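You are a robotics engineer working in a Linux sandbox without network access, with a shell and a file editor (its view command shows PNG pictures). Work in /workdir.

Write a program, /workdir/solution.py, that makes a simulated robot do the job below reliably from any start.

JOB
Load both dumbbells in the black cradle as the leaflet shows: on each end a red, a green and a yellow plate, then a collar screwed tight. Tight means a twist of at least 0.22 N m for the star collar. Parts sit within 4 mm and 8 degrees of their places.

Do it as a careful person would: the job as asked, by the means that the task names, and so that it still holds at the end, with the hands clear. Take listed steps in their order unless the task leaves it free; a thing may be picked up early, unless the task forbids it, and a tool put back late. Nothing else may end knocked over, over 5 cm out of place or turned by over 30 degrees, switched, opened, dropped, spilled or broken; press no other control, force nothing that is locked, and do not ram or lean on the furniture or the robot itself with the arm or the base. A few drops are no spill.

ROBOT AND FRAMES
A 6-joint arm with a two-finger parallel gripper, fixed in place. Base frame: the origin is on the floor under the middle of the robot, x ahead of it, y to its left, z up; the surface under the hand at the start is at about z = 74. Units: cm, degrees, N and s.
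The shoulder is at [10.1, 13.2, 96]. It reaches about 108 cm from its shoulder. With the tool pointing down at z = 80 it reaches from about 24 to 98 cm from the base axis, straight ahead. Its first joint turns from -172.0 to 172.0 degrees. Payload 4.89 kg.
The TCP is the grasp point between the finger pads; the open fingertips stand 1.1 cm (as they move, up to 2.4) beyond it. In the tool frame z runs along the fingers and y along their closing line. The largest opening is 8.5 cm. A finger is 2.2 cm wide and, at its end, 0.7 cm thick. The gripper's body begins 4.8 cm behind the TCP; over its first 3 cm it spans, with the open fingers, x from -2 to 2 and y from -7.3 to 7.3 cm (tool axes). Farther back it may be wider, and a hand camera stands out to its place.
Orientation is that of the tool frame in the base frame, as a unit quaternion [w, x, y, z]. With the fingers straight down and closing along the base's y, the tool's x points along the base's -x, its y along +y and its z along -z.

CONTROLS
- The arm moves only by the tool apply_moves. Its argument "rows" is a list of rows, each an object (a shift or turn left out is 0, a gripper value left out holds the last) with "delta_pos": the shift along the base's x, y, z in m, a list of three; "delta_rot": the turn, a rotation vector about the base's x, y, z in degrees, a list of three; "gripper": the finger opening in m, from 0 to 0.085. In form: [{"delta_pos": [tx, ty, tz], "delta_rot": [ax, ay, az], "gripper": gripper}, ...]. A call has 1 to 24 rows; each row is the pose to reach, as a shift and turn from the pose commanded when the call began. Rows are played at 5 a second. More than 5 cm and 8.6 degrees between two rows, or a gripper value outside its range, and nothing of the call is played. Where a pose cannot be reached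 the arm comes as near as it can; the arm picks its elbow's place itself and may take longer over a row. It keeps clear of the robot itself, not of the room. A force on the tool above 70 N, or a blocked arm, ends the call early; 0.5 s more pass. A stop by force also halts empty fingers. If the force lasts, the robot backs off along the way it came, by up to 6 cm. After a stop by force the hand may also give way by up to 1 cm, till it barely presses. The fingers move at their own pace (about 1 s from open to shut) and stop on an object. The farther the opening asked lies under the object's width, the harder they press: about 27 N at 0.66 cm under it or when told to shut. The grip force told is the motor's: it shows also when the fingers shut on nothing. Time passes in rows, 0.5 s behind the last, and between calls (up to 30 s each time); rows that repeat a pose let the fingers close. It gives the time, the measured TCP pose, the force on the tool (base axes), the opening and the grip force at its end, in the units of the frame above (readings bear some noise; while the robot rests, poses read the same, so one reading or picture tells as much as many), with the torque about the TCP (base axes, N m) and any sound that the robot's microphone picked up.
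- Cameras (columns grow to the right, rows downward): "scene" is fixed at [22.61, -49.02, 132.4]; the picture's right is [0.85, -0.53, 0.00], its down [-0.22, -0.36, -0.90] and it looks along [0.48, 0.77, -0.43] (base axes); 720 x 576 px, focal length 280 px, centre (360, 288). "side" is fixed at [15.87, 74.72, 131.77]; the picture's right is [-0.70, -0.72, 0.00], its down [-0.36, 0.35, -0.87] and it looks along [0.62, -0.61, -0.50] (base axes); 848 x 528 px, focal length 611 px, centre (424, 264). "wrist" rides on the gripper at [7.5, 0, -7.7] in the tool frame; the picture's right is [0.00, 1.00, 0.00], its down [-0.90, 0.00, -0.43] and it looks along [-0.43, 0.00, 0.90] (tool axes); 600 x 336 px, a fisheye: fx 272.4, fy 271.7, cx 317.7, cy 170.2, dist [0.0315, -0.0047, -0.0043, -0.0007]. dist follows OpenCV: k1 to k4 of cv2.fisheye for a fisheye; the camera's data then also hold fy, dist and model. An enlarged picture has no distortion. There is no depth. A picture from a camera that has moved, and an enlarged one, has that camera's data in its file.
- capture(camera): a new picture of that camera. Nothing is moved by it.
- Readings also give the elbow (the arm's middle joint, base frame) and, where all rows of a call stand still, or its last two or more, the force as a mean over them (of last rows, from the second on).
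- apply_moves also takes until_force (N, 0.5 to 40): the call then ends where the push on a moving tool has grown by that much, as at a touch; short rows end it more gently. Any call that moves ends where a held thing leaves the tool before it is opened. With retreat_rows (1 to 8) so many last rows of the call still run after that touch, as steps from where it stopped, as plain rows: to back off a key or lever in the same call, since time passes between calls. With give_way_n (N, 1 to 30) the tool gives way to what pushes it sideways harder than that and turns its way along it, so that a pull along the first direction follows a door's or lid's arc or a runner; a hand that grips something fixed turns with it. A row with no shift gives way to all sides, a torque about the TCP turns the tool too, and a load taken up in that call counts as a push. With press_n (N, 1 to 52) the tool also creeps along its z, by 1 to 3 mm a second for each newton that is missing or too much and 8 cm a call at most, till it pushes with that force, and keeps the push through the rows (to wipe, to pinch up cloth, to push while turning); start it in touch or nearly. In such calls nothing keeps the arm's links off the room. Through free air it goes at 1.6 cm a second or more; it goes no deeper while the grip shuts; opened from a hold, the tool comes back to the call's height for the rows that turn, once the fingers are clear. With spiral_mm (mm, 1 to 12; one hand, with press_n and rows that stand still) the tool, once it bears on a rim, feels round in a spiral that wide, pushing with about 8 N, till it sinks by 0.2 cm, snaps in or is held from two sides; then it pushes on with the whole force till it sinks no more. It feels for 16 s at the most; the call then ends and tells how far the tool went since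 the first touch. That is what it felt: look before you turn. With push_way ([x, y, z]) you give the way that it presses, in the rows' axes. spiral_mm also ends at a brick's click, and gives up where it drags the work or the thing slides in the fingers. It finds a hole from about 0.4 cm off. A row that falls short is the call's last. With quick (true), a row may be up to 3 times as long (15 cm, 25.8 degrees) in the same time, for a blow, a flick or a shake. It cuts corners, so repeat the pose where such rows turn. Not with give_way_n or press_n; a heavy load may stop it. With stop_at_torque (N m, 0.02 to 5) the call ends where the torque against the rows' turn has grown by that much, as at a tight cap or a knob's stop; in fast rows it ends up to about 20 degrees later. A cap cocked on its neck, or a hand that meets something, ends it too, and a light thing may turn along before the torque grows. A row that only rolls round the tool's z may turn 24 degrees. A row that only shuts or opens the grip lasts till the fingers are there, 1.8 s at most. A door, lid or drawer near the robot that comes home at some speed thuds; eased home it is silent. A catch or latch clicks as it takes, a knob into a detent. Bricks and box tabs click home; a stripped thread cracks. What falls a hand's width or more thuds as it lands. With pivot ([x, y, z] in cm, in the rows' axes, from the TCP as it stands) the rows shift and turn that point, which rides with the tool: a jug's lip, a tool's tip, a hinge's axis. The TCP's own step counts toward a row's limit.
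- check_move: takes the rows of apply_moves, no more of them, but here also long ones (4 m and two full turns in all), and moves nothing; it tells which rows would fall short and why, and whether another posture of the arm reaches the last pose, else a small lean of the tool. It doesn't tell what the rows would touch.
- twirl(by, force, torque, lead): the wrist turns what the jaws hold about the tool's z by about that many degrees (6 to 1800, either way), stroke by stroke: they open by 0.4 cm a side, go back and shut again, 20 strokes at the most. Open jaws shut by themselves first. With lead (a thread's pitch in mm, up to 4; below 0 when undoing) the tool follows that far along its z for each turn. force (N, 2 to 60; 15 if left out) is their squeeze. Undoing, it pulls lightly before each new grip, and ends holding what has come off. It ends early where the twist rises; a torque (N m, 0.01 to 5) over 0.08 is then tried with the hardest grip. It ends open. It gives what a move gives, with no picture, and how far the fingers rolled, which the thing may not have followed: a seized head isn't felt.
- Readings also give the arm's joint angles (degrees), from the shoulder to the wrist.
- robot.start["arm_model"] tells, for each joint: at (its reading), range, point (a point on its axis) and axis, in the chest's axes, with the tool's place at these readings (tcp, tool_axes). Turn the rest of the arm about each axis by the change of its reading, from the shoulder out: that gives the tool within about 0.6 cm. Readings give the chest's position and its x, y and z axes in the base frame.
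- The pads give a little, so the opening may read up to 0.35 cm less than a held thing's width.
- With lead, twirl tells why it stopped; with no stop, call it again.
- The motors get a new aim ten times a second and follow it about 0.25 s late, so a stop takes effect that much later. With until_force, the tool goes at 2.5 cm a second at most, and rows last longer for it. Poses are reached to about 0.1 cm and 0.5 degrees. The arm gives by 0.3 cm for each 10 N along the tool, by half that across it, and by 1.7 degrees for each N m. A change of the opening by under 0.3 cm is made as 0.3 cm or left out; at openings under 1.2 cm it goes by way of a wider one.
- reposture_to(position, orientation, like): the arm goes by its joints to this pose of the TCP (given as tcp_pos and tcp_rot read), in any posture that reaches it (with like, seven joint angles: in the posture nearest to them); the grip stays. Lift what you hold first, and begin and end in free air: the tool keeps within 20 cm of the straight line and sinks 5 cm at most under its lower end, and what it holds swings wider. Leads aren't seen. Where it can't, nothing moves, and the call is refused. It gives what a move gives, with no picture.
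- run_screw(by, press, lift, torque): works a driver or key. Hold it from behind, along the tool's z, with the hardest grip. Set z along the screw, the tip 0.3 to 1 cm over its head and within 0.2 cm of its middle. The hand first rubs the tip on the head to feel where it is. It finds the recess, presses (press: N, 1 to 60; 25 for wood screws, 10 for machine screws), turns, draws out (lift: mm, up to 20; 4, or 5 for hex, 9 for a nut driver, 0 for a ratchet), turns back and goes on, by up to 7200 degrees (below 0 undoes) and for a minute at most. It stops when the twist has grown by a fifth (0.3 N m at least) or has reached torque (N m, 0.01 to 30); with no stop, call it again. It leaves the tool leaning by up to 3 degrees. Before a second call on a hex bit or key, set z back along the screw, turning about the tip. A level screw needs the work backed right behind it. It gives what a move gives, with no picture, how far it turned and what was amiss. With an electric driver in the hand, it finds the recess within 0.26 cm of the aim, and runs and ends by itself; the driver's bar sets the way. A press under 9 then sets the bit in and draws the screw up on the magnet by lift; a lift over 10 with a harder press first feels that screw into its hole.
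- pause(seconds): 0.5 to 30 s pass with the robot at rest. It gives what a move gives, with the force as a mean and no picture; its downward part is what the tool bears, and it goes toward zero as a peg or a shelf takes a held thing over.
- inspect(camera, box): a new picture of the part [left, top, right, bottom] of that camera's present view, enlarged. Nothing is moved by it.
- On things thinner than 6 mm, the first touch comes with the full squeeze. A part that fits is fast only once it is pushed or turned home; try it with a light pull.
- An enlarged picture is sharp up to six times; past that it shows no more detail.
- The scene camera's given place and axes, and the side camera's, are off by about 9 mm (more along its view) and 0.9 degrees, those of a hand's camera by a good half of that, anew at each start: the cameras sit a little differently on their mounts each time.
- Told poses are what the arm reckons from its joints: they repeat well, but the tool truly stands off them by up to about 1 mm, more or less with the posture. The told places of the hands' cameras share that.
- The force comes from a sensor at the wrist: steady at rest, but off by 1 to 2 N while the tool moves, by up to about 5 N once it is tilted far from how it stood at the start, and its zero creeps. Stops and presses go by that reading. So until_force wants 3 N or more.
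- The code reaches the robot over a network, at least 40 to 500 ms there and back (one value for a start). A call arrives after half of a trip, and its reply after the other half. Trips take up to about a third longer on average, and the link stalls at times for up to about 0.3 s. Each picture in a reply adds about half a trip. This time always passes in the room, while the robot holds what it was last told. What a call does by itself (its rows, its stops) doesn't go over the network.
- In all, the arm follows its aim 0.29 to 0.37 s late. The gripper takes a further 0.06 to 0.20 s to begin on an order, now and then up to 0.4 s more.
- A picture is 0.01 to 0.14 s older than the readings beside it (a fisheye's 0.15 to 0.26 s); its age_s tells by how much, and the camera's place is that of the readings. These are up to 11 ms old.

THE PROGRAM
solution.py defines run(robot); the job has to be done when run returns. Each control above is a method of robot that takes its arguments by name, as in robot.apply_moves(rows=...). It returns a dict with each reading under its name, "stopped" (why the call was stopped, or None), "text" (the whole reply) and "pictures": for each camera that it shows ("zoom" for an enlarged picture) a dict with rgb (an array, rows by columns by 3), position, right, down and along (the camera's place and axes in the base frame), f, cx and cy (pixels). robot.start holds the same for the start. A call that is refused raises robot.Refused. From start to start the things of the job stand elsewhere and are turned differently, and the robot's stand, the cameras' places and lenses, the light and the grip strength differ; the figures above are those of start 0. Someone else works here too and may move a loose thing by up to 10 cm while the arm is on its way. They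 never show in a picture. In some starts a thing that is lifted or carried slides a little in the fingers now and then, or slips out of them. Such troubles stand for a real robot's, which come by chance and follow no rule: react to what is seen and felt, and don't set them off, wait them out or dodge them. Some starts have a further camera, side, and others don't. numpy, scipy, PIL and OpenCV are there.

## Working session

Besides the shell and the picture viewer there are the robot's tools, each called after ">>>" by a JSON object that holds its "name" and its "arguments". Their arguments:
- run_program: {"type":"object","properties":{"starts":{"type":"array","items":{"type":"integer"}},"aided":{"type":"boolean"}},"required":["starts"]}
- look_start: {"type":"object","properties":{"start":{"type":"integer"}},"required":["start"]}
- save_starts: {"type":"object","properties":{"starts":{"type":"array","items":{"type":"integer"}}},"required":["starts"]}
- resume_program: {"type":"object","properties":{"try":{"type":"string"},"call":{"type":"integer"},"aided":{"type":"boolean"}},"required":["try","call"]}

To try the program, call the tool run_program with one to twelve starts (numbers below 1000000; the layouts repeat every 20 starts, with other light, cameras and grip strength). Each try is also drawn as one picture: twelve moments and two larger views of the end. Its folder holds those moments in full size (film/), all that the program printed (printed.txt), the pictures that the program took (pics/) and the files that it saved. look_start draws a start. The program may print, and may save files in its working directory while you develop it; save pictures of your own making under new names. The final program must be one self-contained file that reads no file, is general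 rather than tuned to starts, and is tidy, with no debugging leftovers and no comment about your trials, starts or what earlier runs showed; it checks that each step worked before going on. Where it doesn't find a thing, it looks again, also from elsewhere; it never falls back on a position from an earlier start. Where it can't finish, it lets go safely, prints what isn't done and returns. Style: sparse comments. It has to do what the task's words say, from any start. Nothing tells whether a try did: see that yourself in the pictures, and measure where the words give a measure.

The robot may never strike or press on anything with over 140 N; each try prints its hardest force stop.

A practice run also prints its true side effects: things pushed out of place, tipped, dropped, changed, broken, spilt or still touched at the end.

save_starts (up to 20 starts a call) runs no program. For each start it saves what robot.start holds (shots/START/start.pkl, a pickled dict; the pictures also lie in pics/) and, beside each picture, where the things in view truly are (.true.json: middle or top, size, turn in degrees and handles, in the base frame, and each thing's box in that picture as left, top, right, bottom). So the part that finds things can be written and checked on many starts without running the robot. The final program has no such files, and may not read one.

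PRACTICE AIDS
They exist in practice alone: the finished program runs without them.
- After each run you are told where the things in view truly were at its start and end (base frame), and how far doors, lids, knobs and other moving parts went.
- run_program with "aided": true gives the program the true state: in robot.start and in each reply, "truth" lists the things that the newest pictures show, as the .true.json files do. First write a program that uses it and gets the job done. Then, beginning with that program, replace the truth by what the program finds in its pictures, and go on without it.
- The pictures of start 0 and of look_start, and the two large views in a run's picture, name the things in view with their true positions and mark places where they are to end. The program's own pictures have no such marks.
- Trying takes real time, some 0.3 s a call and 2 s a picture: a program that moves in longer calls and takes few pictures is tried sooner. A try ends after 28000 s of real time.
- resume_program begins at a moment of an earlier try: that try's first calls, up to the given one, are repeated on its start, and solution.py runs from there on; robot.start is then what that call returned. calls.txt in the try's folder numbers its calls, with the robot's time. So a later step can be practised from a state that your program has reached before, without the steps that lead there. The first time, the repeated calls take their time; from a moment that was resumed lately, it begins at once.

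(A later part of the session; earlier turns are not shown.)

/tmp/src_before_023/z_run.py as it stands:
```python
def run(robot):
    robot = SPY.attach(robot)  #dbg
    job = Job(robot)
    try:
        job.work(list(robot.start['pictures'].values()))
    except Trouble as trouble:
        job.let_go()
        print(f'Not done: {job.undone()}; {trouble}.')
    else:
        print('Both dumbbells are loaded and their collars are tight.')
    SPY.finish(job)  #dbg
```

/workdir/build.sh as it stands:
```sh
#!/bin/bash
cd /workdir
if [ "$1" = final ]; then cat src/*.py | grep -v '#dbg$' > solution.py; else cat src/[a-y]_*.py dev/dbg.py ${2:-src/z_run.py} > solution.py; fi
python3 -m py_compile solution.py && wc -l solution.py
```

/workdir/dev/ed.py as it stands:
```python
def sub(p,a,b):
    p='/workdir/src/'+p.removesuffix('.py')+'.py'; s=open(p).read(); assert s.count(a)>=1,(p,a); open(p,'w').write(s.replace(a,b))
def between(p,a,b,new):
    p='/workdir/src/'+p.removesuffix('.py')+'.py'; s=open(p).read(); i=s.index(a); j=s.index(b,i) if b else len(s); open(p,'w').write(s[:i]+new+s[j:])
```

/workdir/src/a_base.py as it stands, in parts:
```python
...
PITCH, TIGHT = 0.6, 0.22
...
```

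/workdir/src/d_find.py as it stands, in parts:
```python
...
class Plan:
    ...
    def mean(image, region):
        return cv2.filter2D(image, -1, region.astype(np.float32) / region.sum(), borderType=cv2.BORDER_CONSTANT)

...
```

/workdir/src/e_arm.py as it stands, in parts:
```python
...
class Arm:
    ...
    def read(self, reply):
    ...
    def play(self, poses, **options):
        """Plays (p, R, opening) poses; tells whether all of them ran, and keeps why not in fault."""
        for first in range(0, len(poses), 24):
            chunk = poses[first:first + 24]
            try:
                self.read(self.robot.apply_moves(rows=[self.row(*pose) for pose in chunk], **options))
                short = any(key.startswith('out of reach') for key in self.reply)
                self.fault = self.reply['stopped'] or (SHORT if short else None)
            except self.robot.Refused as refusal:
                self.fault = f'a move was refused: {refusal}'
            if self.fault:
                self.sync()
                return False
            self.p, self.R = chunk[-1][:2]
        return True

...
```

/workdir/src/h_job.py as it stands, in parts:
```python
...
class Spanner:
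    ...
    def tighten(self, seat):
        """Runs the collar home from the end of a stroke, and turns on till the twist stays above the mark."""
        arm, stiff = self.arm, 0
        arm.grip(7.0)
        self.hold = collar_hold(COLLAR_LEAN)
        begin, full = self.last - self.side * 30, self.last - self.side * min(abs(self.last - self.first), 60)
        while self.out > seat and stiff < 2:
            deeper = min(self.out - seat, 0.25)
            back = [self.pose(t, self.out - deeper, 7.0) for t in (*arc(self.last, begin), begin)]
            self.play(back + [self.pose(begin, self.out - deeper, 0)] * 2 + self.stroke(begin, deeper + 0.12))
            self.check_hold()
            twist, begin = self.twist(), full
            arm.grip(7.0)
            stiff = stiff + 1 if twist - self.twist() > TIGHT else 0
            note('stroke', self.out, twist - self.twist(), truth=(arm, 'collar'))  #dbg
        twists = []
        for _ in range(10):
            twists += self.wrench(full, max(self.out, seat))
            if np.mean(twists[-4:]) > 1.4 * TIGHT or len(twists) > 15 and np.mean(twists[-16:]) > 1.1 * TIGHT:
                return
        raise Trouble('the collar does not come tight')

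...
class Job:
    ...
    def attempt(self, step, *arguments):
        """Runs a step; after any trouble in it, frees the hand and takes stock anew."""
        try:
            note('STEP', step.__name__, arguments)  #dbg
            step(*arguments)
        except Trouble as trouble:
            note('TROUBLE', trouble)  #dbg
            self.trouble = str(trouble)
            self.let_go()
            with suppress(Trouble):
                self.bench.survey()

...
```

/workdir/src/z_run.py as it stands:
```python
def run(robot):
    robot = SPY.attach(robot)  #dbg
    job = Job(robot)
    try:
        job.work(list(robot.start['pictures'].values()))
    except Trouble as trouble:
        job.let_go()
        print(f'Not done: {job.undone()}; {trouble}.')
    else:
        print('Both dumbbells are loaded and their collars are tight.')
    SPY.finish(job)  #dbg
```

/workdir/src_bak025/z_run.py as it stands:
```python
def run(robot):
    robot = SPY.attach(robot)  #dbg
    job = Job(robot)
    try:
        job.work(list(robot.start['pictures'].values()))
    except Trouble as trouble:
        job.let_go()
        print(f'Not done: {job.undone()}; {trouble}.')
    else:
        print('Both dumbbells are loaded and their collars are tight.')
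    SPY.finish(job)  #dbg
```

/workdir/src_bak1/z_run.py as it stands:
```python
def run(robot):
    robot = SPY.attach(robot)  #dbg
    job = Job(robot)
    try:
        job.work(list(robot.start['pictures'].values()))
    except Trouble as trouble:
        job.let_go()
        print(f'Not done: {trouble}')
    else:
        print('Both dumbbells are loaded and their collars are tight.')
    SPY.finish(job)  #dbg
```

```bash
cd /workdir; for d in runs/027_start*; do echo $d $(grep -c "STEP bring_out" $d/log.txt) $(grep "set down" $d/log.txt | awk '{print $5,$6}' | tr '\n' ' '); done; grep -v "shot\|cradled\| stack\|stray?\|racks" runs/027_start58/log.txt | awk '$1<=330' | grep "STEP\|TROUBLE\|stock\|set down\|grasp" | cut -c1-250
```

```text
runs/027_start40 3 [-16.00 -12.35 [-16.00 -22.00
runs/027_start41 3 [-16.09 -12.15 [-16.00 -22.00 [-16.00 -32.00
runs/027_start42 5 [-16.17 -12.00 [-16.91 38.85 [-7.00 -27.00 [-16.00 -12.00 [-8.00 23.00
runs/027_start43 2 [-8.09 -21.15 [-5.00 14.00
runs/027_start45 0
runs/027_start47 5 [-16.00 38.00 [-18.00 5.00 [-5.09 -14.15 [-18.00 5.00
runs/027_start48 3 [-16.15 14.91 [-16.00 25.00 [-17.00 34.00
runs/027_start49 2 [-15.15 -14.91 [-10.15 14.09
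runs/027_start53 0
runs/027_start56 3 [-17.00 -11.00 [-17.00 10.00 [-10.00 37.00
runs/027_start58 6 [-12.00 -18.00 [-10.00 -28.00 [-17.09 9.15 [-17.00 -10.00
runs/027_start59 2 [-12.00 -38.00 [-18.00 0.00
  26   45.0 stock ((0.88 [-18.75 -30.75 2.10] 2.00) (0.87 [-13.75 26.50 2.10] -10.00)) ((0.83 [-3.31 27.12 0.90] 5.18) (0.80 [-15.55 -9.32 0.90] 0.61) (0.80 [-3.29 -20.33 0.90] -11.07) (0.59 [3.91 12.52 0.90] -31.19))
  41   45.0 STEP bring_out_collar (3)
  49   57.9 grasp [3.99 12.44 2.23] (-60.66 [0.00 0.00 -0.00]) [0.00 0.00 9.00] 7.00
  57   76.1 TROUBLE stopped in row 5: the held thing left the tool; the commanded pose is now the measured one
  72  100.4 stock ((0.89 [-18.75 -30.50 2.10] 2.00) (0.87 [-13.75 26.50 2.10] -10.00)) ((0.83 [-3.30 27.09 0.90] 4.67) (0.81 [-3.28 -20.33 0.90] -11.21) (0.80 [-15.54 -9.31 0.90] 1.40) (0.61 [3.61 12.36 0.90] 28.22))
  87  100.4 STEP bring_out_collar (3)
 100  114.1 grasp [3.69 12.40 2.23] (-60.30 [0.00 0.00 -0.00]) [0.00 0.00 9.00] 7.00
 115  148.8 set down [-12.00 -18.00 2.23] [-0.01 -0.04 -0.01]
 133  152.4 STEP bring_out_collar (1)
 141  159.2 grasp [-3.16 -20.34 2.23] (-11.45 [0.00 0.00 -0.00]) [0.00 0.00 9.00] 7.00
 156  190.2 set down [-10.00 -28.00 2.23] [0.03 -0.01 0.00]
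 174  194.1 STEP bring_out_collar (1)
 187  201.2 grasp [-15.69 -9.26 2.45] (2.88 [0.00 -0.26 0.00]) [0.00 0.00 9.00] 7.00
 202  234.3 set down [-17.09 9.15 2.45] [0.05 -0.05 -0.02]
 224  238.1 STEP bring_out_collar (0)
 248  246.4 grasp [-3.36 27.18 2.23] (6.56 [0.00 0.00 0.00]) [0.00 0.00 9.00] 7.00
 256  265.1 TROUBLE stopped in row 6: the held thing left the tool; the commanded pose is now the measured one
 271  288.9 stock ((0.90 [-18.75 -30.75 2.10] 2.00) (0.87 [-13.50 26.50 2.10] -10.00)) ((0.84 [-3.72 26.87 0.90] 4.31) (0.81 [-12.06 -18.23 0.90] 0.06) (0.80 [-9.95 -28.07 0.90] 1.02) (0.67 [-17.06 8.85 0.90] 1.84))
 284  288.9 STEP bring_out_collar (1)
 296  303.4 grasp [-12.01 -18.07 2.23] (-0.45 [0.00 0.00 -0.00]) [0.00 0.00 9.00] 7.00
 311  335.0 set down [-17.00 -10.00 2.23] [0.01 -0.04 -0.05]
 328  339.3 STEP lay_bar (7.00)
```

```bash
cd /workdir; python3 - <<'E'
exec(open('/workdir/dev/ed.py').read())
sub('h_job',"""            if np.mean(twists[-4:]) > 1.4 * TIGHT or len(twists) > 15 and np.mean(twists[-16:]) > 1.1 * TIGHT:
                return
""","""            steady = np.mean(twists[-4:]) > 1.4 * TIGHT or len(twists) > 15 and np.mean(twists[-16:]) > 1.1 * TIGHT
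            if steady and twists[-1] > TIGHT:
                return
""")
sub('h_job',"""            self.trouble = str(trouble)
""","""            self.trouble = str(trouble)
            print(f'Setback in {step.__name__}: {trouble}.')
""")
sub('e_arm',"""                self.fault = self.reply['stopped'] or""","""                self.fault = self.reply['stopped'] or""")
E
./build.sh
```

```text
1999 solution.py
```

>>> {"name": "run_program", "arguments": {"starts": [44,46,50,51,52,54,55,57,61,68,69,70]}}

```text
start 44: the program ran to its end; ended at 2083 s after 940 calls; force stops 0; side effects: none; picture: runs/028_start44/film.png
truly, at the start (base frame, cm): dumbbell bar middle [63.3, 30.7, 76.1], turned 173.0 degrees; large red plate middle [86.5, 44.1, 80.3], turned 0.0 degrees; medium green plate middle [86.5, 48.5, 79.6], turned 0.0 degrees; small yellow plate middle [86.5, 39.7, 78.6], turned 0.0 degrees; large red plate middle [86.5, 26.5, 80.3], turned 0.0 degrees; medium green plate middle [86.5, 35.3, 79.6], turned 0.0 degrees; small yellow plate middle [86.5, 30.9, 78.6], turned 0.0 degrees; dumbbell bar middle [64.7, -20.4, 76.1], turned 87.0 degrees; large red plate middle [86.5, -21.3, 80.3], turned 0.0 degrees; medium green plate middle [86.5, -16.9, 79.6], turned 0.0 degrees; small yellow plate middle [86.5, -12.5, 78.6], turned 0.0 degrees; large red plate middle [86.5, -25.7, 80.3], turned 0.0 degrees; medium green plate middle [86.5, -30.1, 79.6], turned 0.0 degrees; small yellow plate middle [86.5, -34.5, 78.6], turned 0.0 degrees; star collar middle [62.1, 1.2, 74.9], turned 178.0 degrees; star collar middle [74.4, 24.9, 74.9], turned 175.0 degrees
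truly, at the end (base frame, cm): dumbbell bar middle [72.0, 6.8, 84.5], turned 180.0 degrees; large red plate middle [71.9, 14.3, 84.4], turned 180.0 degrees; medium green plate middle [72.0, 15.7, 84.4], turned 180.0 degrees; small yellow plate middle [72.0, 16.9, 84.4], turned 180.0 degrees; large red plate middle [86.0, 14.2, 84.4], turned 0.0 degrees; medium green plate middle [86.0, 15.6, 84.4], turned 0.0 degrees; small yellow plate middle [86.0, 16.8, 84.4], turned 0.0 degrees; dumbbell bar middle [86.0, 6.7, 84.5], turned 0.0 degrees; large red plate middle [86.0, -0.8, 84.4], turned 0.0 degrees; medium green plate middle [85.9, -2.1, 84.4], turned 0.0 degrees; small yellow plate middle [85.9, -3.3, 84.4], turned 0.0 degrees; large red plate middle [71.9, -0.7, 84.5], turned 180.0 degrees; medium green plate middle [71.9, -2.0, 84.5], turned 180.0 degrees; small yellow plate middle [71.9, -3.2, 84.5], turned 180.0 degrees; star collar middle [86.0, -4.8, 84.5], turned 0.0 degrees; star collar middle [72.0, 18.3, 84.5], turned 0.0 degrees
Both dumbbells are loaded and their collars are tight.

start 46: the program ran to its end; ended at 2136 s after 1020 calls; force stops 0; side effects: none; picture: runs/028_start46/film.png
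truly, at the start (base frame, cm): dumbbell bar middle [70.0, 31.8, 76.1], turned 176.0 degrees; large red plate middle [91.5, 39.1, 80.3], turned 0.0 degrees; medium green plate middle [91.5, 43.5, 79.6], turned 0.0 degrees; small yellow plate middle [91.5, 34.7, 78.6], turned 0.0 degrees; large red plate middle [91.5, 21.5, 80.3], turned 0.0 degrees; medium green plate middle [91.5, 30.3, 79.6], turned 0.0 degrees; small yellow plate middle [91.5, 25.9, 78.6], turned 0.0 degrees; dumbbell bar middle [70.4, -23.9, 76.1], turned 92.0 degrees; large red plate middle [91.5, -26.3, 80.3], turned 0.0 degrees; medium green plate middle [91.5, -21.9, 79.6], turned 0.0 degrees; small yellow plate middle [91.5, -17.5, 78.6], turned 0.0 degrees; large red plate middle [91.5, -30.7, 80.3], turned 0.0 degrees; medium green plate middle [91.5, -35.1, 79.6], turned 0.0 degrees; small yellow plate middle [91.5, -39.5, 78.6], turned 0.0 degrees; star collar middle [97.4, -9.9, 74.9], turned 130.0 degrees; star collar middle [95.7, 13.4, 74.9], turned 56.0 degrees
truly, at the end (base frame, cm): dumbbell bar middle [77.0, 1.8, 84.5], turned 0.0 degrees; large red plate middle [77.0, 9.3, 84.4], turned 0.0 degrees; medium green plate middle [77.0, 10.6, 84.4], turned 180.0 degrees; small yellow plate middle [77.0, 11.8, 84.4], turned 180.0 degrees; large red plate middle [90.9, 9.3, 84.5], turned 180.0 degrees; medium green plate middle [90.9, 10.7, 84.5], turned 180.0 degrees; small yellow plate middle [90.9, 11.9, 84.4], turned 180.0 degrees; dumbbell bar middle [91.0, 1.8, 84.5], turned -180.0 degrees; large red plate middle [90.9, -5.7, 84.5], turned -180.0 degrees; medium green plate middle [90.9, -7.0, 84.5], turned -180.0 degrees; small yellow plate middle [90.9, -8.2, 84.5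], turned -180.0 degrees; large red plate middle [77.0, -5.7, 84.4], turned -180.0 degrees; medium green plate middle [76.9, -7.1, 84.4], turned -180.0 degrees; small yellow plate middle [77.0, -8.3, 84.4], turned -180.0 degrees; star collar middle [91.0, -9.7, 84.5], turned 0.0 degrees; star collar middle [77.0, -9.7, 84.5], turned 0.0 degrees
Both dumbbells are loaded and their collars are tight.

start 50: the program ran to its end; ended at 2143 s after 1028 calls; force stops 0; side effects: none; picture: runs/028_start50/film.png
truly, at the start (base frame, cm): dumbbell bar middle [63.7, -29.7, 76.1], turned 131.0 degrees; large red plate middle [81.7, -33.5, 80.3], turned 0.0 degrees; medium green plate middle [84.9, -30.4, 79.6], turned 0.0 degrees; small yellow plate middle [78.6, -36.6, 78.6], turned 0.0 degrees; large red plate middle [69.3, -46.0, 80.3], turned 0.0 degrees; medium green plate middle [75.5, -39.7, 79.6], turned 0.0 degrees; small yellow plate middle [72.4, -42.9, 78.6], turned 0.0 degrees; dumbbell bar middle [24.4, -69.7, 76.1], turned 65.0 degrees; large red plate middle [35.5, -79.8, 80.3], turned 0.0 degrees; medium green plate middle [38.6, -76.7, 79.6], turned 0.0 degrees; small yellow plate middle [41.7, -73.5, 78.6], turned 0.0 degrees; large red plate middle [32.4, -82.9, 80.3], turned 0.0 degrees; medium green plate middle [29.3, -86.0, 79.6], turned 0.0 degrees; small yellow plate middle [26.2, -89.1, 78.6], turned 0.0 degrees; star collar middle [34.5, -53.0, 74.9], turned -91.0 degrees; star collar middle [69.6, -58.5, 74.9], turned -107.0 degrees
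truly, at the end (base frame, cm): dumbbell bar middle [45.1, -49.7, 84.5], turned -45.0 degrees; large red plate middle [50.4, -44.4, 84.4], turned -45.0 degrees; medium green plate middle [51.3, -43.4, 84.4], turned -45.0 degrees; small yellow plate middle [52.2, -42.6, 84.4], turned -45.0 degrees; large red plate middle [60.3, -54.3, 84.4], turned -45.0 degrees; medium green plate middle [61.2, -53.3, 84.4], turned -45.0 degrees; small yellow plate middle [62.1, -52.5, 84.4], turned -45.0 degrees; dumbbell bar middle [55.0, -59.6, 84.5], turned -45.0 degrees; large red plate middle [49.6, -64.8, 84.5], turned -45.0 degrees; medium green plate middle [48.7, -65.8, 84.5], turned -45.0 degrees; small yellow plate middle [47.8, -66.6, 84.5], turned -45.0 degrees; large red plate middle [39.8, -55.0, 84.4], turned -45.0 degrees; medium green plate middle [38.8, -55.9, 84.4], turned -45.0 degrees; small yellow plate middle [38.0, -56.8, 84.4], turned -45.0 degrees; star collar middle [46.8, -67.7, 84.5], turned -45.0 degrees; star collar middle [36.9, -57.8, 84.5], turned -45.0 degrees
Setback in lay_bar: stopped in row 13: the held thing left the tool; the commanded pose is now the measured one.
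Both dumbbells are loaded and their collars are tight.

start 51: the program ran to its end; ended at 1948 s after 952 calls; force stops 0; side effects: none; picture: runs/028_start51/film.png
truly, at the start (base frame, cm): dumbbell bar middle [62.2, 21.3, 76.1], turned -178.0 degrees; large red plate middle [86.5, 34.1, 80.3], turned 0.0 degrees; medium green plate middle [86.5, 38.5, 79.6], turned 0.0 degrees; small yellow plate middle [86.5, 29.7, 78.6], turned 0.0 degrees; large red plate middle [86.5, 16.5, 80.3], turned 0.0 degrees; medium green plate middle [86.5, 25.3, 79.6], turned 0.0 degrees; small yellow plate middle [86.5, 20.9, 78.6], turned 0.0 degrees; dumbbell bar middle [67.3, -31.6, 76.1], turned 83.0 degrees; large red plate middle [86.5, -31.3, 80.3], turned 0.0 degrees; medium green plate middle [86.5, -26.9, 79.6], turned 0.0 degrees; small yellow plate middle [86.5, -22.5, 78.6], turned 0.0 degrees; large red plate middle [86.5, -35.7, 80.3], turned 0.0 degrees; medium green plate middle [86.5, -40.1, 79.6], turned 0.0 degrees; small yellow plate middle [86.5, -44.5, 78.6], turned 0.0 degrees; star collar middle [94.2, -14.1, 74.9], turned -61.0 degrees; star collar middle [71.7, 17.7, 74.9], turned 31.0 degrees
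truly, at the end (base frame, cm): dumbbell bar middle [72.0, -3.0, 84.5], turned 0.0 degrees; large red plate middle [72.0, 4.5, 84.4], turned 0.0 degrees; medium green plate middle [72.0, 5.8, 84.4], turned 0.0 degrees; small yellow plate middle [72.0, 7.0, 84.4], turned 0.0 degrees; large red plate middle [86.0, 4.3, 84.4], turned 0.0 degrees; medium green plate middle [86.0, 5.6, 84.4], turned 0.0 degrees; small yellow plate middle [86.0, 6.8, 84.4], turned 0.0 degrees; dumbbell bar middle [86.0, -3.2, 84.5], turned 0.0 degrees; large red plate middle [86.0, -10.7, 84.4], turned 0.0 degrees; medium green plate middle [86.0, -12.1, 84.4], turned 0.0 degrees; small yellow plate middle [86.0, -13.3, 84.4], turned 0.0 degrees; large red plate middle [71.9, -10.5, 84.4], turned 0.0 degrees; medium green plate middle [71.9, -11.9, 84.4], turned 0.0 degrees; small yellow plate middle [72.0, -13.1, 84.4], turned 0.0 degrees; star collar middle [72.0, -14.5, 84.5], turned 0.0 degrees; star collar middle [72.0, 8.5, 84.5], turned -180.0 degrees
Setback in bring_out_collar: a collar has been moved.
Both dumbbells are loaded and their collars are tight.

start 52: the program ran to its end; ended at 1910 s after 976 calls; force stops 0; side effects: none; picture: runs/028_start52/film.png
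truly, at the start (base frame, cm): dumbbell bar middle [66.8, 34.0, 76.1], turned -163.0 degrees; large red plate middle [81.5, 44.1, 80.3], turned 0.0 degrees; medium green plate middle [81.5, 48.5, 79.6], turned 0.0 degrees; small yellow plate middle [81.5, 39.7, 78.6], turned 0.0 degrees; large red plate middle [81.5, 26.5, 80.3], turned 0.0 degrees; medium green plate middle [81.5, 35.3, 79.6], turned 0.0 degrees; small yellow plate middle [81.5, 30.9, 78.6], turned 0.0 degrees; dumbbell bar middle [70.6, -15.8, 76.1], turned 95.0 degrees; large red plate middle [81.5, -21.3, 80.3], turned 0.0 degrees; medium green plate middle [81.5, -16.9, 79.6], turned 0.0 degrees; small yellow plate middle [81.5, -12.5, 78.6], turned 0.0 degrees; large red plate middle [81.5, -25.7, 80.3], turned 0.0 degrees; medium green plate middle [81.5, -30.1, 79.6], turned 0.0 degrees; small yellow plate middle [81.5, -34.5, 78.6], turned 0.0 degrees; star collar middle [58.6, -15.4, 74.9], turned -147.0 degrees; star collar middle [55.6, 34.5, 74.9], turned -7.0 degrees
truly, at the end (base frame, cm): dumbbell bar middle [81.0, 6.8, 84.5], turned 0.0 degrees; large red plate middle [67.0, 14.3, 84.5], turned 0.0 degrees; medium green plate middle [67.0, 15.6, 84.5], turned 0.0 degrees; small yellow plate middle [67.0, 16.8, 84.5], turned 0.0 degrees; large red plate middle [81.0, 14.3, 84.4], turned 0.0 degrees; medium green plate middle [81.0, 15.7, 84.5], turned 0.0 degrees; small yellow plate middle [81.0, 16.9, 84.5], turned 0.0 degrees; dumbbell bar middle [67.0, 6.8, 84.5], turned 0.0 degrees; large red plate middle [80.9, -0.7, 84.5], turned 0.0 degrees; medium green plate middle [80.9, -2.0, 84.5], turned 0.0 degrees; small yellow plate middle [80.9, -3.2, 84.5], turned 0.0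 degrees; large red plate middle [66.9, -0.7, 84.4], turned 0.0 degrees; medium green plate middle [66.9, -2.1, 84.4], turned 0.0 degrees; small yellow plate middle [67.0, -3.3, 84.4], turned 0.0 degrees; star collar middle [81.0, -4.7, 84.5], turned 180.0 degrees; star collar middle [81.0, 18.3, 84.5], turned -180.0 degrees
Both dumbbells are loaded and their collars are tight.

start 54: the program ran to its end; ended at 2025 s after 981 calls; force stops 0; side effects: none; picture: runs/028_start54/film.png
truly, at the start (base frame, cm): dumbbell bar middle [58.8, 21.9, 76.1], turned 160.0 degrees; large red plate middle [76.5, 34.1, 80.3], turned 0.0 degrees; medium green plate middle [76.5, 38.5, 79.6], turned 0.0 degrees; small yellow plate middle [76.5, 29.7, 78.6], turned 0.0 degrees; large red plate middle [76.5, 16.5, 80.3], turned 0.0 degrees; medium green plate middle [76.5, 25.3, 79.6], turned 0.0 degrees; small yellow plate middle [76.5, 20.9, 78.6], turned 0.0 degrees; dumbbell bar middle [52.6, -34.2, 76.1], turned 107.0 degrees; large red plate middle [76.5, -31.3, 80.3], turned 0.0 degrees; medium green plate middle [76.5, -26.9, 79.6], turned 0.0 degrees; small yellow plate middle [76.5, -22.5, 78.6], turned 0.0 degrees; large red plate middle [76.5, -35.7, 80.3], turned 0.0 degrees; medium green plate middle [76.5, -40.1, 79.6], turned 0.0 degrees; small yellow plate middle [76.5, -44.5, 78.6], turned 0.0 degrees; star collar middle [63.9, -29.9, 74.9], turned -49.0 degrees; star collar middle [88.5, -2.2, 74.9], turned -169.0 degrees
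truly, at the end (base frame, cm): dumbbell bar middle [62.0, -3.3, 84.5], turned 0.0 degrees; large red plate middle [62.0, 4.2, 84.4], turned 0.0 degrees; medium green plate middle [62.0, 5.6, 84.4], turned 0.0 degrees; small yellow plate middle [62.0, 6.8, 84.4], turned 0.0 degrees; large red plate middle [75.9, 4.2, 84.4], turned 180.0 degrees; medium green plate middle [76.0, 5.6, 84.4], turned 180.0 degrees; small yellow plate middle [75.9, 6.8, 84.4], turned 180.0 degrees; dumbbell bar middle [76.0, -3.3, 84.5], turned 180.0 degrees; large red plate middle [75.9, -10.8, 84.5], turned 180.0 degrees; medium green plate middle [75.9, -12.1, 84.5], turned 180.0 degrees; small yellow plate middle [75.9, -13.3, 84.5], turned 180.0 degrees; large red plate middle [61.9, -10.8, 84.5], turned 0.0 degrees; medium green plate middle [61.9, -12.1, 84.4], turned 0.0 degrees; small yellow plate middle [61.9, -13.3, 84.4], turned 0.0 degrees; star collar middle [76.0, -14.8, 84.5], turned -180.0 degrees; star collar middle [62.0, -14.8, 84.5], turned 0.0 degrees
Both dumbbells are loaded and their collars are tight.

start 55: the program ran to its end; ended at 1914 s after 861 calls; force stops 0; side effects: none; picture: runs/028_start55/film.png
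truly, at the start (base frame, cm): dumbbell bar middle [62.7, 31.5, 76.1], turned 178.0 degrees; large red plate middle [86.5, 39.1, 80.3], turned 0.0 degrees; medium green plate middle [86.5, 43.5, 79.6], turned 0.0 degrees; small yellow plate middle [86.5, 34.7, 78.6], turned 0.0 degrees; large red plate middle [86.5, 21.5, 80.3], turned 0.0 degrees; medium green plate middle [86.5, 30.3, 79.6], turned 0.0 degrees; small yellow plate middle [86.5, 25.9, 78.6], turned 0.0 degrees; dumbbell bar middle [71.1, -28.9, 76.1], turned 79.0 degrees; large red plate middle [86.5, -26.3, 80.3], turned 0.0 degrees; medium green plate middle [86.5, -21.9, 79.6], turned 0.0 degrees; small yellow plate middle [86.5, -17.5, 78.6], turned 0.0 degrees; large red plate middle [86.5, -30.7, 80.3], turned 0.0 degrees; medium green plate middle [86.5, -35.1, 79.6], turned 0.0 degrees; small yellow plate middle [86.5, -39.5, 78.6], turned 0.0 degrees; star collar middle [75.4, -10.2, 74.9], turned -175.0 degrees; star collar middle [73.8, 17.8, 74.9], turned 6.0 degrees
truly, at the end (base frame, cm): dumbbell bar middle [72.0, 1.9, 84.5], turned 0.0 degrees; large red plate middle [71.9, 9.4, 84.4], turned 0.0 degrees; medium green plate middle [71.9, 10.7, 84.4], turned 0.0 degrees; small yellow plate middle [71.9, 11.9, 84.4], turned 180.0 degrees; large red plate middle [86.0, 9.2, 84.4], turned 0.0 degrees; medium green plate middle [86.0, 10.6, 84.4], turned 0.0 degrees; small yellow plate middle [86.0, 11.8, 84.4], turned 0.0 degrees; dumbbell bar middle [86.0, 1.7, 84.5], turned 0.0 degrees; large red plate middle [86.0, -5.8, 84.4], turned 0.0 degrees; medium green plate middle [86.0, -7.1, 84.4], turned 0.0 degrees; small yellow plate middle [85.9, -8.3, 84.4], turned 0.0 degrees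; large red plate middle [71.9, -5.6, 84.5], turned 180.0 degrees; medium green plate middle [71.9, -7.0, 84.5], turned 180.0 degrees; small yellow plate middle [71.9, -8.2, 84.5], turned 180.0 degrees; star collar middle [72.0, -9.6, 84.5], turned 0.0 degrees; star collar middle [72.0, 13.4, 84.5], turned 180.0 degrees
Both dumbbells are loaded and their collars are tight.

start 57: the program ran to its end; ended at 1966 s after 996 calls; force stops 0; side effects: none; picture: runs/028_start57/film.png
truly, at the start (base frame, cm): dumbbell bar middle [55.6, 27.3, 76.1], turned 173.0 degrees; large red plate middle [76.5, 39.1, 80.3], turned 0.0 degrees; medium green plate middle [76.5, 43.5, 79.6], turned 0.0 degrees; small yellow plate middle [76.5, 34.7, 78.6], turned 0.0 degrees; large red plate middle [76.5, 21.5, 80.3], turned 0.0 degrees; medium green plate middle [76.5, 30.3, 79.6], turned 0.0 degrees; small yellow plate middle [76.5, 25.9, 78.6], turned 0.0 degrees; dumbbell bar middle [50.1, -18.5, 76.1], turned 90.0 degrees; large red plate middle [76.5, -26.3, 80.3], turned 0.0 degrees; medium green plate middle [76.5, -21.9, 79.6], turned 0.0 degrees; small yellow plate middle [76.5, -17.5, 78.6], turned 0.0 degrees; large red plate middle [76.5, -30.7, 80.3], turned 0.0 degrees; medium green plate middle [76.5, -35.1, 79.6], turned 0.0 degrees; small yellow plate middle [76.5, -39.5, 78.6], turned 0.0 degrees; star collar middle [77.1, -11.1, 74.9], turned -12.0 degrees; star collar middle [51.6, 5.3, 74.9], turned 23.0 degrees
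truly, at the end (base frame, cm): dumbbell bar middle [62.0, 1.9, 84.5], turned -180.0 degrees; large red plate middle [61.9, 9.4, 84.5], turned -180.0 degrees; medium green plate middle [61.9, 10.8, 84.5], turned -180.0 degrees; small yellow plate middle [61.9, 12.0, 84.5], turned 180.0 degrees; large red plate middle [76.0, 9.4, 84.4], turned 0.0 degrees; medium green plate middle [76.0, 10.7, 84.4], turned 0.0 degrees; small yellow plate middle [76.0, 11.9, 84.4], turned 0.0 degrees; dumbbell bar middle [76.0, 1.9, 84.5], turned 0.0 degrees; large red plate middle [76.0, -5.6, 84.4], turned 0.0 degrees; medium green plate middle [76.0, -7.0, 84.4], turned 0.0 degrees; small yellow plate middle [76.0, -8.2, 84.4], turned 0.0 degrees; large red plate middle [61.9, -5.6, 84.5], turned 180.0 degrees; medium green plate middle [61.9, -6.9, 84.5], turned 180.0 degrees; small yellow plate middle [61.9, -8.1, 84.5], turned 180.0 degrees; star collar middle [76.0, -9.6, 84.5], turned 0.0 degrees; star collar middle [62.0, 13.4, 84.5], turned -180.0 degrees
Both dumbbells are loaded and their collars are tight.

start 61: the program ran to its end; ended at 2460 s after 1050 calls; force stops 0; side effects: none; picture: runs/028_start61/film.png
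truly, at the start (base frame, cm): dumbbell bar middle [57.3, 17.6, 76.1], turned -177.0 degrees; large red plate middle [81.5, 29.1, 80.3], turned 0.0 degrees; medium green plate middle [81.5, 33.5, 79.6], turned 0.0 degrees; small yellow plate middle [81.5, 24.7, 78.6], turned 0.0 degrees; large red plate middle [81.5, 11.5, 80.3], turned 0.0 degrees; medium green plate middle [81.5, 20.3, 79.6], turned 0.0 degrees; small yellow plate middle [81.5, 15.9, 78.6], turned 0.0 degrees; dumbbell bar middle [68.3, -31.6, 76.1], turned 100.0 degrees; large red plate middle [81.5, -36.3, 80.3], turned 0.0 degrees; medium green plate middle [81.5, -31.9, 79.6], turned 0.0 degrees; small yellow plate middle [81.5, -27.5, 78.6], turned 0.0 degrees; large red plate middle [81.5, -40.7, 80.3], turned 0.0 degrees; medium green plate middle [81.5, -45.1, 79.6], turned 0.0 degrees; small yellow plate middle [81.5, -49.5, 78.6], turned 0.0 degrees; star collar middle [56.3, -7.7, 74.9], turned 145.0 degrees; star collar middle [76.9, 5.0, 74.9], turned -80.0 degrees
truly, at the end (base frame, cm): dumbbell bar middle [81.0, -8.1, 84.5], turned 180.0 degrees; large red plate middle [66.9, -0.6, 84.5], turned -180.0 degrees; medium green plate middle [66.9, 0.8, 84.5], turned -180.0 degrees; small yellow plate middle [66.9, 2.0, 84.5], turned -180.0 degrees; large red plate middle [80.9, -0.6, 84.5], turned 180.0 degrees; medium green plate middle [80.9, 0.8, 84.5], turned 180.0 degrees; small yellow plate middle [80.9, 2.0, 84.5], turned 180.0 degrees; dumbbell bar middle [67.0, -8.1, 84.5], turned 180.0 degrees; large red plate middle [81.0, -15.6, 84.6], turned 180.0 degrees; medium green plate middle [81.0, -16.9, 84.6], turned 180.0 degrees; small yellow plate middle [81.0, -18.1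, 84.6], turned 180.0 degrees; large red plate middle [66.9, -15.6, 84.5], turned -180.0 degrees; medium green plate middle [66.9, -16.9, 84.5], turned -180.0 degrees; small yellow plate middle [67.0, -18.1, 84.5], turned -180.0 degrees; star collar middle [67.0, 3.4, 84.5], turned 0.0 degrees; star collar middle [67.0, -19.6, 84.5], turned 0.0 degrees
Setback in load_plate: stopped in row 5: the held thing left the tool; the commanded pose is now the measured one.
Setback in load_plate: stopped in row 9: the held thing left the tool; the commanded pose is now the measured one.
Setback in mount_collar: stopped in row 3: the held thing left the tool; the commanded pose is now the measured one.
Both dumbbells are loaded and their collars are tight.

start 68: the program ran to its end; ended at 2016 s after 973 calls; force stops 0; side effects: none; picture: runs/028_start68/film.png
truly, at the start (base frame, cm): dumbbell bar middle [71.5, 22.5, 76.1], turned -165.0 degrees; large red plate middle [86.5, 29.1, 80.3], turned 0.0 degrees; medium green plate middle [86.5, 33.5, 79.6], turned 0.0 degrees; small yellow plate middle [86.5, 24.7, 78.6], turned 0.0 degrees; large red plate middle [86.5, 11.5, 80.3], turned 0.0 degrees; medium green plate middle [86.5, 20.3, 79.6], turned 0.0 degrees; small yellow plate middle [86.5, 15.9, 78.6], turned 0.0 degrees; dumbbell bar middle [63.6, -30.7, 76.1], turned 101.0 degrees; large red plate middle [86.5, -36.3, 80.3], turned 0.0 degrees; medium green plate middle [86.5, -31.9, 79.6], turned 0.0 degrees; small yellow plate middle [86.5, -27.5, 78.6], turned 0.0 degrees; large red plate middle [86.5, -40.7, 80.3], turned 0.0 degrees; medium green plate middle [86.5, -45.1, 79.6], turned 0.0 degrees; small yellow plate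 middle [86.5, -49.5, 78.6], turned 0.0 degrees; star collar middle [74.5, -21.0, 74.9], turned 33.0 degrees; star collar middle [57.8, -0.3, 74.9], turned -39.0 degrees
truly, at the end (base frame, cm): dumbbell bar middle [86.0, -8.0, 84.5], turned -180.0 degrees; large red plate middle [71.9, -0.5, 84.5], turned -180.0 degrees; medium green plate middle [71.9, 0.9, 84.5], turned -180.0 degrees; small yellow plate middle [71.9, 2.1, 84.5], turned 180.0 degrees; large red plate middle [86.0, -0.5, 84.4], turned 180.0 degrees; medium green plate middle [86.0, 0.9, 84.4], turned 180.0 degrees; small yellow plate middle [86.0, 2.1, 84.4], turned 180.0 degrees; dumbbell bar middle [72.0, -8.0, 84.5], turned -180.0 degrees; large red plate middle [86.0, -15.5, 84.4], turned -180.0 degrees; medium green plate middle [86.0, -16.8, 84.4], turned -180.0 degrees; small yellow plate middle [86.0, -18.0, 84.4], turned -180.0 degrees; large red plate middle [72.0, -15.5, 84.6], turned -180.0 degrees; medium green plate middle [72.0, -16.8, 84.6], turned -180.0 degrees; small yellow plate middle [72.0, -18.0, 84.6], turned -180.0 degrees; star collar middle [72.0, -19.5, 84.5], turned -180.0 degrees; star collar middle [72.0, 3.5, 84.5], turned -180.0 degrees
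Setback in bring_out_collar: a collar has been moved.
Both dumbbells are loaded and their collars are tight.

start 69: the program ran to its end; ended at 1174 s after 712 calls; force stops 0; side effects: none; picture: runs/028_start69/film.png
truly, at the start (base frame, cm): dumbbell bar middle [67.1, 33.1, 76.1], turned 176.0 degrees; large red plate middle [91.5, 44.1, 80.3], turned 0.0 degrees; medium green plate middle [91.5, 48.5, 79.6], turned 0.0 degrees; small yellow plate middle [91.5, 39.7, 78.6], turned 0.0 degrees; large red plate middle [91.5, 26.5, 80.3], turned 0.0 degrees; medium green plate middle [91.5, 35.3, 79.6], turned 0.0 degrees; small yellow plate middle [91.5, 30.9, 78.6], turned 0.0 degrees; dumbbell bar middle [74.3, -16.3, 76.1], turned 72.0 degrees; large red plate middle [91.5, -21.3, 80.3], turned 0.0 degrees; medium green plate middle [91.5, -16.9, 79.6], turned 0.0 degrees; small yellow plate middle [91.5, -12.5, 78.6], turned 0.0 degrees; large red plate middle [91.5, -25.7, 80.3], turned 0.0 degrees; medium green plate middle [91.5, -30.1, 79.6], turned 0.0 degrees; small yellow plate middle [91.5, -34.5, 78.6], turned 0.0 degrees; star collar middle [102.3, -3.9, 74.9], turned -83.0 degrees; star collar middle [82.9, 18.3, 74.9], turned -177.0 degrees
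truly, at the end (base frame, cm): dumbbell bar middle [77.0, 7.2, 84.5], turned 0.0 degrees; large red plate middle [77.0, 14.7, 84.4], turned 0.0 degrees; medium green plate middle [91.5, 48.5, 79.6], turned 0.0 degrees; small yellow plate middle [91.5, 39.7, 78.6], turned 0.0 degrees; large red plate middle [91.0, 17.2, 84.3], turned -2.0 degrees; medium green plate middle [91.5, 35.3, 79.6], turned 0.0 degrees; small yellow plate middle [91.5, 30.9, 78.6], turned 0.0 degrees; dumbbell bar middle [91.0, 9.7, 84.5], turned -2.0 degrees; large red plate middle [61.1, -25.0, 74.7], turned -79.0 degrees; medium green plate middle [91.5, -16.9, 79.6], turned 0.0 degrees; small yellow plate middle [91.6, -12.4, 78.6], turned -96.0 degrees; large red plate middle [77.0, -0.4, 84.4], turned -179.0 degrees; medium green plate middle [91.5, -30.1, 79.6], turned 0.0 degrees; small yellow plate middle [91.5, -34.5, 78.6], turned 0.0 degrees; star collar middle [75.0, 30.0, 74.9], turned -59.0 degrees; star collar middle [69.0, -7.9, 74.9], turned -152.0 degrees
Setback in bring_out_collar: stopped in row 5: the held thing left the tool; the commanded pose is now the measured one.
Setback in settle: a red plate is not on its bar.
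Not done: 0 bar(s) to lay in, 9 plate(s) to load, 4 collar(s) to tighten; a red plate is not on its bar.

start 70: the program ran to its end; ended at 1630 s after 769 calls; force stops 0; side effects: none; picture: runs/028_start70/film.png
truly, at the start (base frame, cm): dumbbell bar middle [63.7, -29.7, 76.1], turned 131.0 degrees; large red plate middle [81.8, -33.5, 80.3], turned 0.0 degrees; medium green plate middle [84.9, -30.4, 79.6], turned 0.0 degrees; small yellow plate middle [78.6, -36.6, 78.6], turned 0.0 degrees; large red plate middle [69.3, -45.9, 80.3], turned 0.0 degrees; medium green plate middle [75.5, -39.7, 79.6], turned 0.0 degrees; small yellow plate middle [72.4, -42.8, 78.6], turned 0.0 degrees; dumbbell bar middle [24.4, -69.7, 76.1], turned 65.0 degrees; large red plate middle [35.5, -79.7, 80.3], turned 0.0 degrees; medium green plate middle [38.6, -76.6, 79.6], turned 0.0 degrees; small yellow plate middle [41.7, -73.5, 78.6], turned 0.0 degrees; large red plate middle [32.4, -82.9, 80.3], turned 0.0 degrees; medium green plate middle [29.3, -86.0, 79.6], turned 0.0 degrees; small yellow plate middle [26.2, -89.1, 78.6], turned 0.0 degrees; star collar middle [34.5, -52.9, 74.9], turned -91.0 degrees; star collar middle [69.7, -58.4, 74.9], turned -107.0 degrees
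truly, at the end (base frame, cm): dumbbell bar middle [45.1, -49.7, 84.5], turned -45.0 degrees; large red plate middle [50.4, -44.3, 84.4], turned -45.0 degrees; medium green plate middle [51.3, -43.4, 84.4], turned 135.0 degrees; small yellow plate middle [78.6, -36.6, 78.6], turned 0.0 degrees; large red plate middle [60.3, -54.3, 84.4], turned -45.0 degrees; medium green plate middle [61.3, -53.3, 84.4], turned -28.0 degrees; small yellow plate middle [72.4, -42.8, 78.6], turned 0.0 degrees; dumbbell bar middle [55.0, -59.6, 84.5], turned 135.0 degrees; large red plate middle [49.7, -64.9, 84.4], turned -45.0 degrees; medium green plate middle [47.4, -67.2, 84.4], turned -44.0 degrees; small yellow plate middle [41.7, -73.5, 78.6], turned 0.0 degrees; large red plate middle [39.8, -55.0, 84.4], turned -46.0 degrees; medium green plate middle [31.2, -81.6, 77.6], turned -118.0 degrees; small yellow plate middle [26.2, -89.1, 78.6], turned 0.0 degrees; star collar middle [17.0, -65.2, 74.9], turned -135.0 degrees; star collar middle [31.8, -45.9, 74.9], turned -104.0 degrees
Setback in load_plate: stopped in row 7: the held thing left the tool; the commanded pose is now the measured one.
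Setback in load_plate: there is no room on the edge of the table.
Setback in load_plate: there is no room on the edge of the table.
Setback in load_plate: there is no room on the edge of the table.
Setback in load_plate: there is no room on the edge of the table.
Setback in load_plate: there is no room on the edge of the table.
Setback in load_plate: there is no room on the edge of the table.
Setback in load_plate: there is no room on the edge of the table.
Setback in load_plate: there is no room on the edge of the table.
Setback in load_plate: there is no room on the edge of the table.
Setback in load_plate: there is no room on the edge of the table.
Setback in load_plate: there is no room on the edge of the table.
Setback in load_plate: there is no room on the edge of the table.
Setback in load_plate: there is no room on the edge of the table.
Not done: 0 bar(s) to lay in, 5 plate(s) to load, 4 collar(s) to tighten; there is no room on the edge of the table.
```

```bash
cd /workdir; grep -v "shot\|stray?\|racks" runs/028_start69/log.txt | awk '$1>=100' | grep -v "cradled.* 0\.[0-3][0-9]$" | cut -c1-170 | head -90
```

```text
 101  120.3    !! stopped in row 5: the held thing left the tool; the commanded pose is now the measured one | sound: None
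 101  120.3 TROUBLE stopped in row 5: the held thing left the tool; the commanded pose is now the measured one
 115  142.3 stock ((0.93 [-9.50 -23.75 2.10] -14.00) (0.91 [-16.75 26.75 2.10] -6.00)) ((0.79 [-17.24 7.28 0.90] 9.34) (0.78 [-14.94 -15.02 0.90] 27.38) (0.71 [-22.07 -22
 131  142.3 STEP bring_out_collar (3)
 133  157.6 collar ((0.64 [17.86 -20.03 0.90] -17.86))
 135  157.6 drag [17.86 -20.03 0.90] [2.00 -3.46 0.00] (130.62 [0.17 0.70 0.00])
 159  216.3 stock ((0.93 [-9.75 -23.75 2.10] -14.00) (0.91 [-16.75 27.00 2.10] -6.00)) ((0.79 [-17.23 7.30 0.90] 9.94) (0.77 [-14.98 -15.01 0.90] 27.27) (0.70 [-22.09 -22
 174  216.3 STEP bring_out_collar (3)
 176  231.2 collar ((0.51 [19.54 -22.75 0.90] -29.87))
 178  231.2 drag [19.54 -22.75 0.90] [0.00 4.00 0.00] (150.00 [-0.00 0.44 0.00])
 203  286.1 stock ((0.93 [-9.75 -24.00 2.10] -14.00) (0.91 [-16.75 27.00 2.10] -6.00)) ((0.78 [-14.97 -15.00 0.90] 27.40) (0.77 [-17.24 7.33 0.90] 9.42) (0.70 [-22.09 -22
 219  286.1 STEP bring_out_collar (3)
 221  301.1 collar ((0.56 [19.50 -19.53 0.90] -21.65))
 229  301.1 grasp [19.28 -19.26 2.52] (-51.65 [-0.00 -0.49 -0.00]) [0.00 0.00 9.00] 7.00
 234  314.1 collar again [19.50 -19.53 0.90] [19.61 -19.44 0.90] -1.75 0.60
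 237  320.8 take 5.78 [0.86 0.10 0.15]
 245  338.6 set down [-9.82 14.31 2.52] [0.00 0.05 -0.02]
 267  342.3 STEP bring_out_collar (3)
 270  352.8 collar ((0.75 [-22.04 -22.49 0.90] 10.77) (0.69 [-17.37 7.30 0.90] 7.00) (0.58 [-15.12 -14.85 0.90] 25.90) (0.74 [-9.95 13.91 0.90] -30.95))
 280  352.8 grasp [-9.95 13.91 2.23] (-60.95 [0.00 0.00 -0.00]) [0.00 0.00 9.00] 7.00
 284  362.6 collar again [-9.95 13.91 0.90] [-9.91 13.89 0.90] -0.29 0.74
 287  369.2 take 5.78 [0.57 0.51 0.21]
 295  385.6 set down [-9.00 23.00 2.23] [0.05 -0.02 0.03]
 317  389.8 STEP lay_bar (7.00)
 320  399.4 bar [-9.66 -23.21 2.10] -15.01 0.91
 321  399.4 grasp [-9.66 -23.21 2.85] (74.99 [0.00 0.00 0.00]) 5.50 1.50
 325  408.3 bar again [-9.78 -23.18 2.10] -14.64 0.51
 328  415.2 take 2.77 [-0.54 0.30 0.02]
 335  429.9 lowered [0.03 -0.06 0.17] [-0.47 -0.30 -3.01] [0.15 0.01 0.06]
 340  438.9 cradled 7.00 [7.07 -0.21 10.50] 0.20 0.59
 340  438.9 cradled 7.00 [7.07 0.52 10.50] 0.27 0.62
 340  438.9 cradled 7.00 [7.12 -0.38 10.50] -0.09 0.57
 340  438.9 cradled 7.00 [7.12 1.75 10.50] 0.25 0.55
 340  438.9 cradled 7.00 [7.11 -1.89 10.50] -0.12 0.55
 340  438.9 cradled 7.00 [7.11 2.42 10.50] 0.42 0.46
 340  438.9 cradled 7.00 [7.11 -2.22 10.50] -0.13 0.51
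 340  438.9 STEP shift_bar (7.00)
 345  451.7 take 2.77 [-1.30 0.39 0.28]
 353  463.0 lowered [-0.00 -0.04 1.68] [-0.14 -0.17 -0.88] [0.26 0.11 0.05]
 358  472.3 cradled 7.00 [7.17 0.35 10.50] -0.35 0.60
 358  472.3 cradled 7.00 [7.18 0.48 10.50] -0.35 0.60
 358  472.3 cradled 7.00 [7.19 -0.62 10.50] -0.54 0.57
 358  472.3 cradled 7.00 [7.22 1.71 10.50] -0.43 0.60
 358  472.3 cradled 7.00 [7.25 -1.38 10.50] -0.93 0.50
 358  472.3 cradled 7.00 [7.19 2.19 10.50] -0.27 0.52
 358  472.3 cradled 7.00 [7.23 -2.28 10.50] -0.91 0.51
 358  472.3 STEP lay_bar (-7.00)
 360  476.0 bar [-16.87 26.09 2.10] -5.04 0.91
 361  476.0 grasp [-16.87 26.09 2.85] (84.96 [0.00 0.00 0.00]) 5.50 1.50
 365  484.7 bar again [-17.06 26.14 2.10] -4.89 0.57
 368  491.5 take 2.77 [-0.76 0.90 -0.38]
 374  504.9 lowered [-0.03 -0.01 0.05] [-0.46 0.34 -1.94] [-0.43 0.10 -0.10]
 379  514.2 cradled -7.00 [-7.03 -0.05 10.50] -0.11 0.63
 379  514.2 cradled -7.00 [-7.02 0.37 10.50] -0.11 0.62
 379  514.2 cradled -7.00 [-7.03 -0.10 10.50] -0.13 0.69
 379  514.2 cradled -7.00 [-7.01 1.46 10.50] -0.12 0.43
 379  514.2 cradled -7.00 [-7.02 -1.38 10.50] -0.18 0.43
 379  514.2 STEP load_plate (red (7.00 1))
 379  514.2 plate plan [7.50 19.50 6.35] (0.50 12)
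 381  517.4 racked [7.50 19.50 6.35] [7.49 19.52 6.35] [-0.05 -0.00 -0.04] 0.85
 385  525.8 take 1.39 [1.02 0.79 0.50]
 389  531.7 plate in hand [0.03 -0.03 0.14] 1.00
 400  550.2 feel_in [0.00 0.00 0.00] 1.62 1.45 [-0.02 4.87 -0.91]
 401  555.8 home -3.90 6.96 [1.25 1.21 -8.59]
 403  559.8 STEP load_plate (red (-7.00 1))
 403  559.8 plate plan [7.50 37.25 6.35] (0.50 22)
 405  563.1 racked [7.50 37.25 6.35] [7.47 37.12 6.35] [0.34 -0.00 0.09] 0.78
 409  571.5 take 1.39 [1.17 0.38 -0.07]
 413  579.2 plate in hand [0.02 -0.06 0.10] 1.00
 416  586.8 feel_in [0.00 0.00 0.00] 1.92 1.45 [-0.32 -0.09 -0.09]
 417  592.2 home 7.70 7.21 [0.40 8.35 -7.04]
 420  597.4 STEP settle (red 1)
 423  600.6 stack 7.00 1 red [6.93 6.89 10.39] 0.65
 423  600.6 stack 7.00 1 green [7.00 6.00 10.40] 0.00
 423  600.6 stack -7.00 1 red [-7.02 7.20 10.40] 0.91
 423  600.6 stack -7.00 1 green [-7.00 6.00 10.40] 0.00
 423  600.6 STEP load_plate (red (7.00 -1))
 423  600.6 plate plan [7.50 -28.25 6.35] (0.50 12)
 425  604.5 racked [7.50 -28.25 6.35] [7.51 -28.31 6.35] [-0.03 0.00 0.13] 0.89
 429  612.9 take 1.39 [0.91 1.25 -0.23]
 433  619.7 plate in hand [-0.05 -0.06 0.05] 0.99
 444  639.4 feel_in [0.00 0.00 0.00] 1.58 1.45 [1.44 -5.98 2.14]
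 464  670.9 home -3.18 9.21 [1.90 -7.24 -3.64]
 466  675.5 STEP load_plate (red (-7.00 -1))
 466  675.5 plate plan [7.50 -32.75 6.35] (0.50 12)
 468  678.4 racked [7.50 -32.75 6.35] [7.50 -32.72 6.35] [-0.02 0.00 0.01] 1.00
 472  686.6 take 1.39 [0.56 0.01 0.21]
 476  694.1 plate in hand [-0.05 -0.04 0.20] 0.56
 476  694.1 plate in hand [-2.37 -0.00 0.50] 0.37
 476  694.1 plate in hand [-1.06 -0.02 0.74] 0.35
```

```bash
cd /workdir; grep -v "shot\|cradled\| stack" runs/028_start70/log.txt | grep -B8 -A22 "TROUBLE stopped" | cut -c1-220
```

```text
 450  684.9 plate in hand [0.05 -0.00 0.03] 0.88
 453  692.1 feel_in [0.00 0.00 0.00] 1.90 1.45 [-0.58 -0.21 -0.52]
 454  694.8 home -0.01 11.06 [0.45 -0.79 -5.84]
 456  698.4 STEP load_plate (green (-7.00 -1))
 456  698.4 plate plan [7.50 -37.25 5.55] (0.50 12)
 458  701.4 racked [7.50 -37.25 5.55] [7.48 -37.11 5.55] [-0.29 0.00 0.05] 0.89
 462  709.0 take 1.27 [0.23 -0.40 -0.74]
 463  710.8    !! stopped in row 7: the held thing left the tool; the commanded pose is now the measured one | sound: None
 463  710.8 TROUBLE stopped in row 7: the held thing left the tool; the commanded pose is now the measured one
 477  732.4 stray? green 0.96 [5.50 -29.50 3.50]
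 483  748.0 examined green [5.74 -32.64 3.87] [0.00 0.05 1.00] 0.65
 483  748.0 stray? green 0.95 [5.00 -35.50 1.00]
 483  748.0 racks ((y -19.50) (y -41.50) (y 23.75) (y 32.75))
 483  748.0 stock () ((0.83 [-18.96 -7.08 0.90] 1.02) (0.64 [-16.06 28.06 0.90] -0.28) (0.59 [-16.05 -31.11 0.90] 30.08) (0.56 [-16.14 37.83 0.90] 3.63))
 483  748.0 STEP load_plate (green (-7.00 -1))
 486  748.0 TROUBLE there is no room on the edge of the table
 500  800.4 stray? green 0.96 [5.50 -29.50 3.50]
 506  816.1 examined green [5.77 -32.71 3.69] [-0.01 0.05 1.00] 0.72
 506  816.1 stray? green 0.95 [5.00 -35.50 1.00]
 506  816.1 racks ((y -19.50) (y -41.50) (y 23.75) (y 32.75))
 506  816.1 stock () ((0.84 [-19.09 -7.02 0.90] 1.13) (0.61 [-15.96 28.02 0.90] -3.84) (0.57 [-16.08 37.89 0.90] 6.15) (0.56 [-16.12 -30.92 0.90] 30.34))
 506  816.1 STEP load_plate (green (-7.00 -1))
 508  816.1 TROUBLE there is no room on the edge of the table
 522  868.5 stray? green 0.96 [5.50 -29.50 3.50]
 528  884.1 examined green [5.80 -32.72 3.69] [-0.01 0.04 1.00] 0.64
 528  884.1 stray? green 0.95 [5.00 -35.50 1.00]
 528  884.1 racks ((y -19.50) (y -41.50) (y 23.75) (y 32.75))
 528  884.1 stock () ((0.84 [-18.99 -7.07 0.90] 0.18) (0.64 [-16.00 28.01 0.90] -4.16) (0.61 [-16.13 37.84 0.90] 4.74) (0.56 [-16.04 -30.95 0.90] -28.82))
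 528  884.1 STEP load_plate (green (-7.00 -1))
 530  884.1 TROUBLE there is no room on the edge of the table
 544  936.1 stray? green 0.96 [5.50 -29.50 3.50]
```

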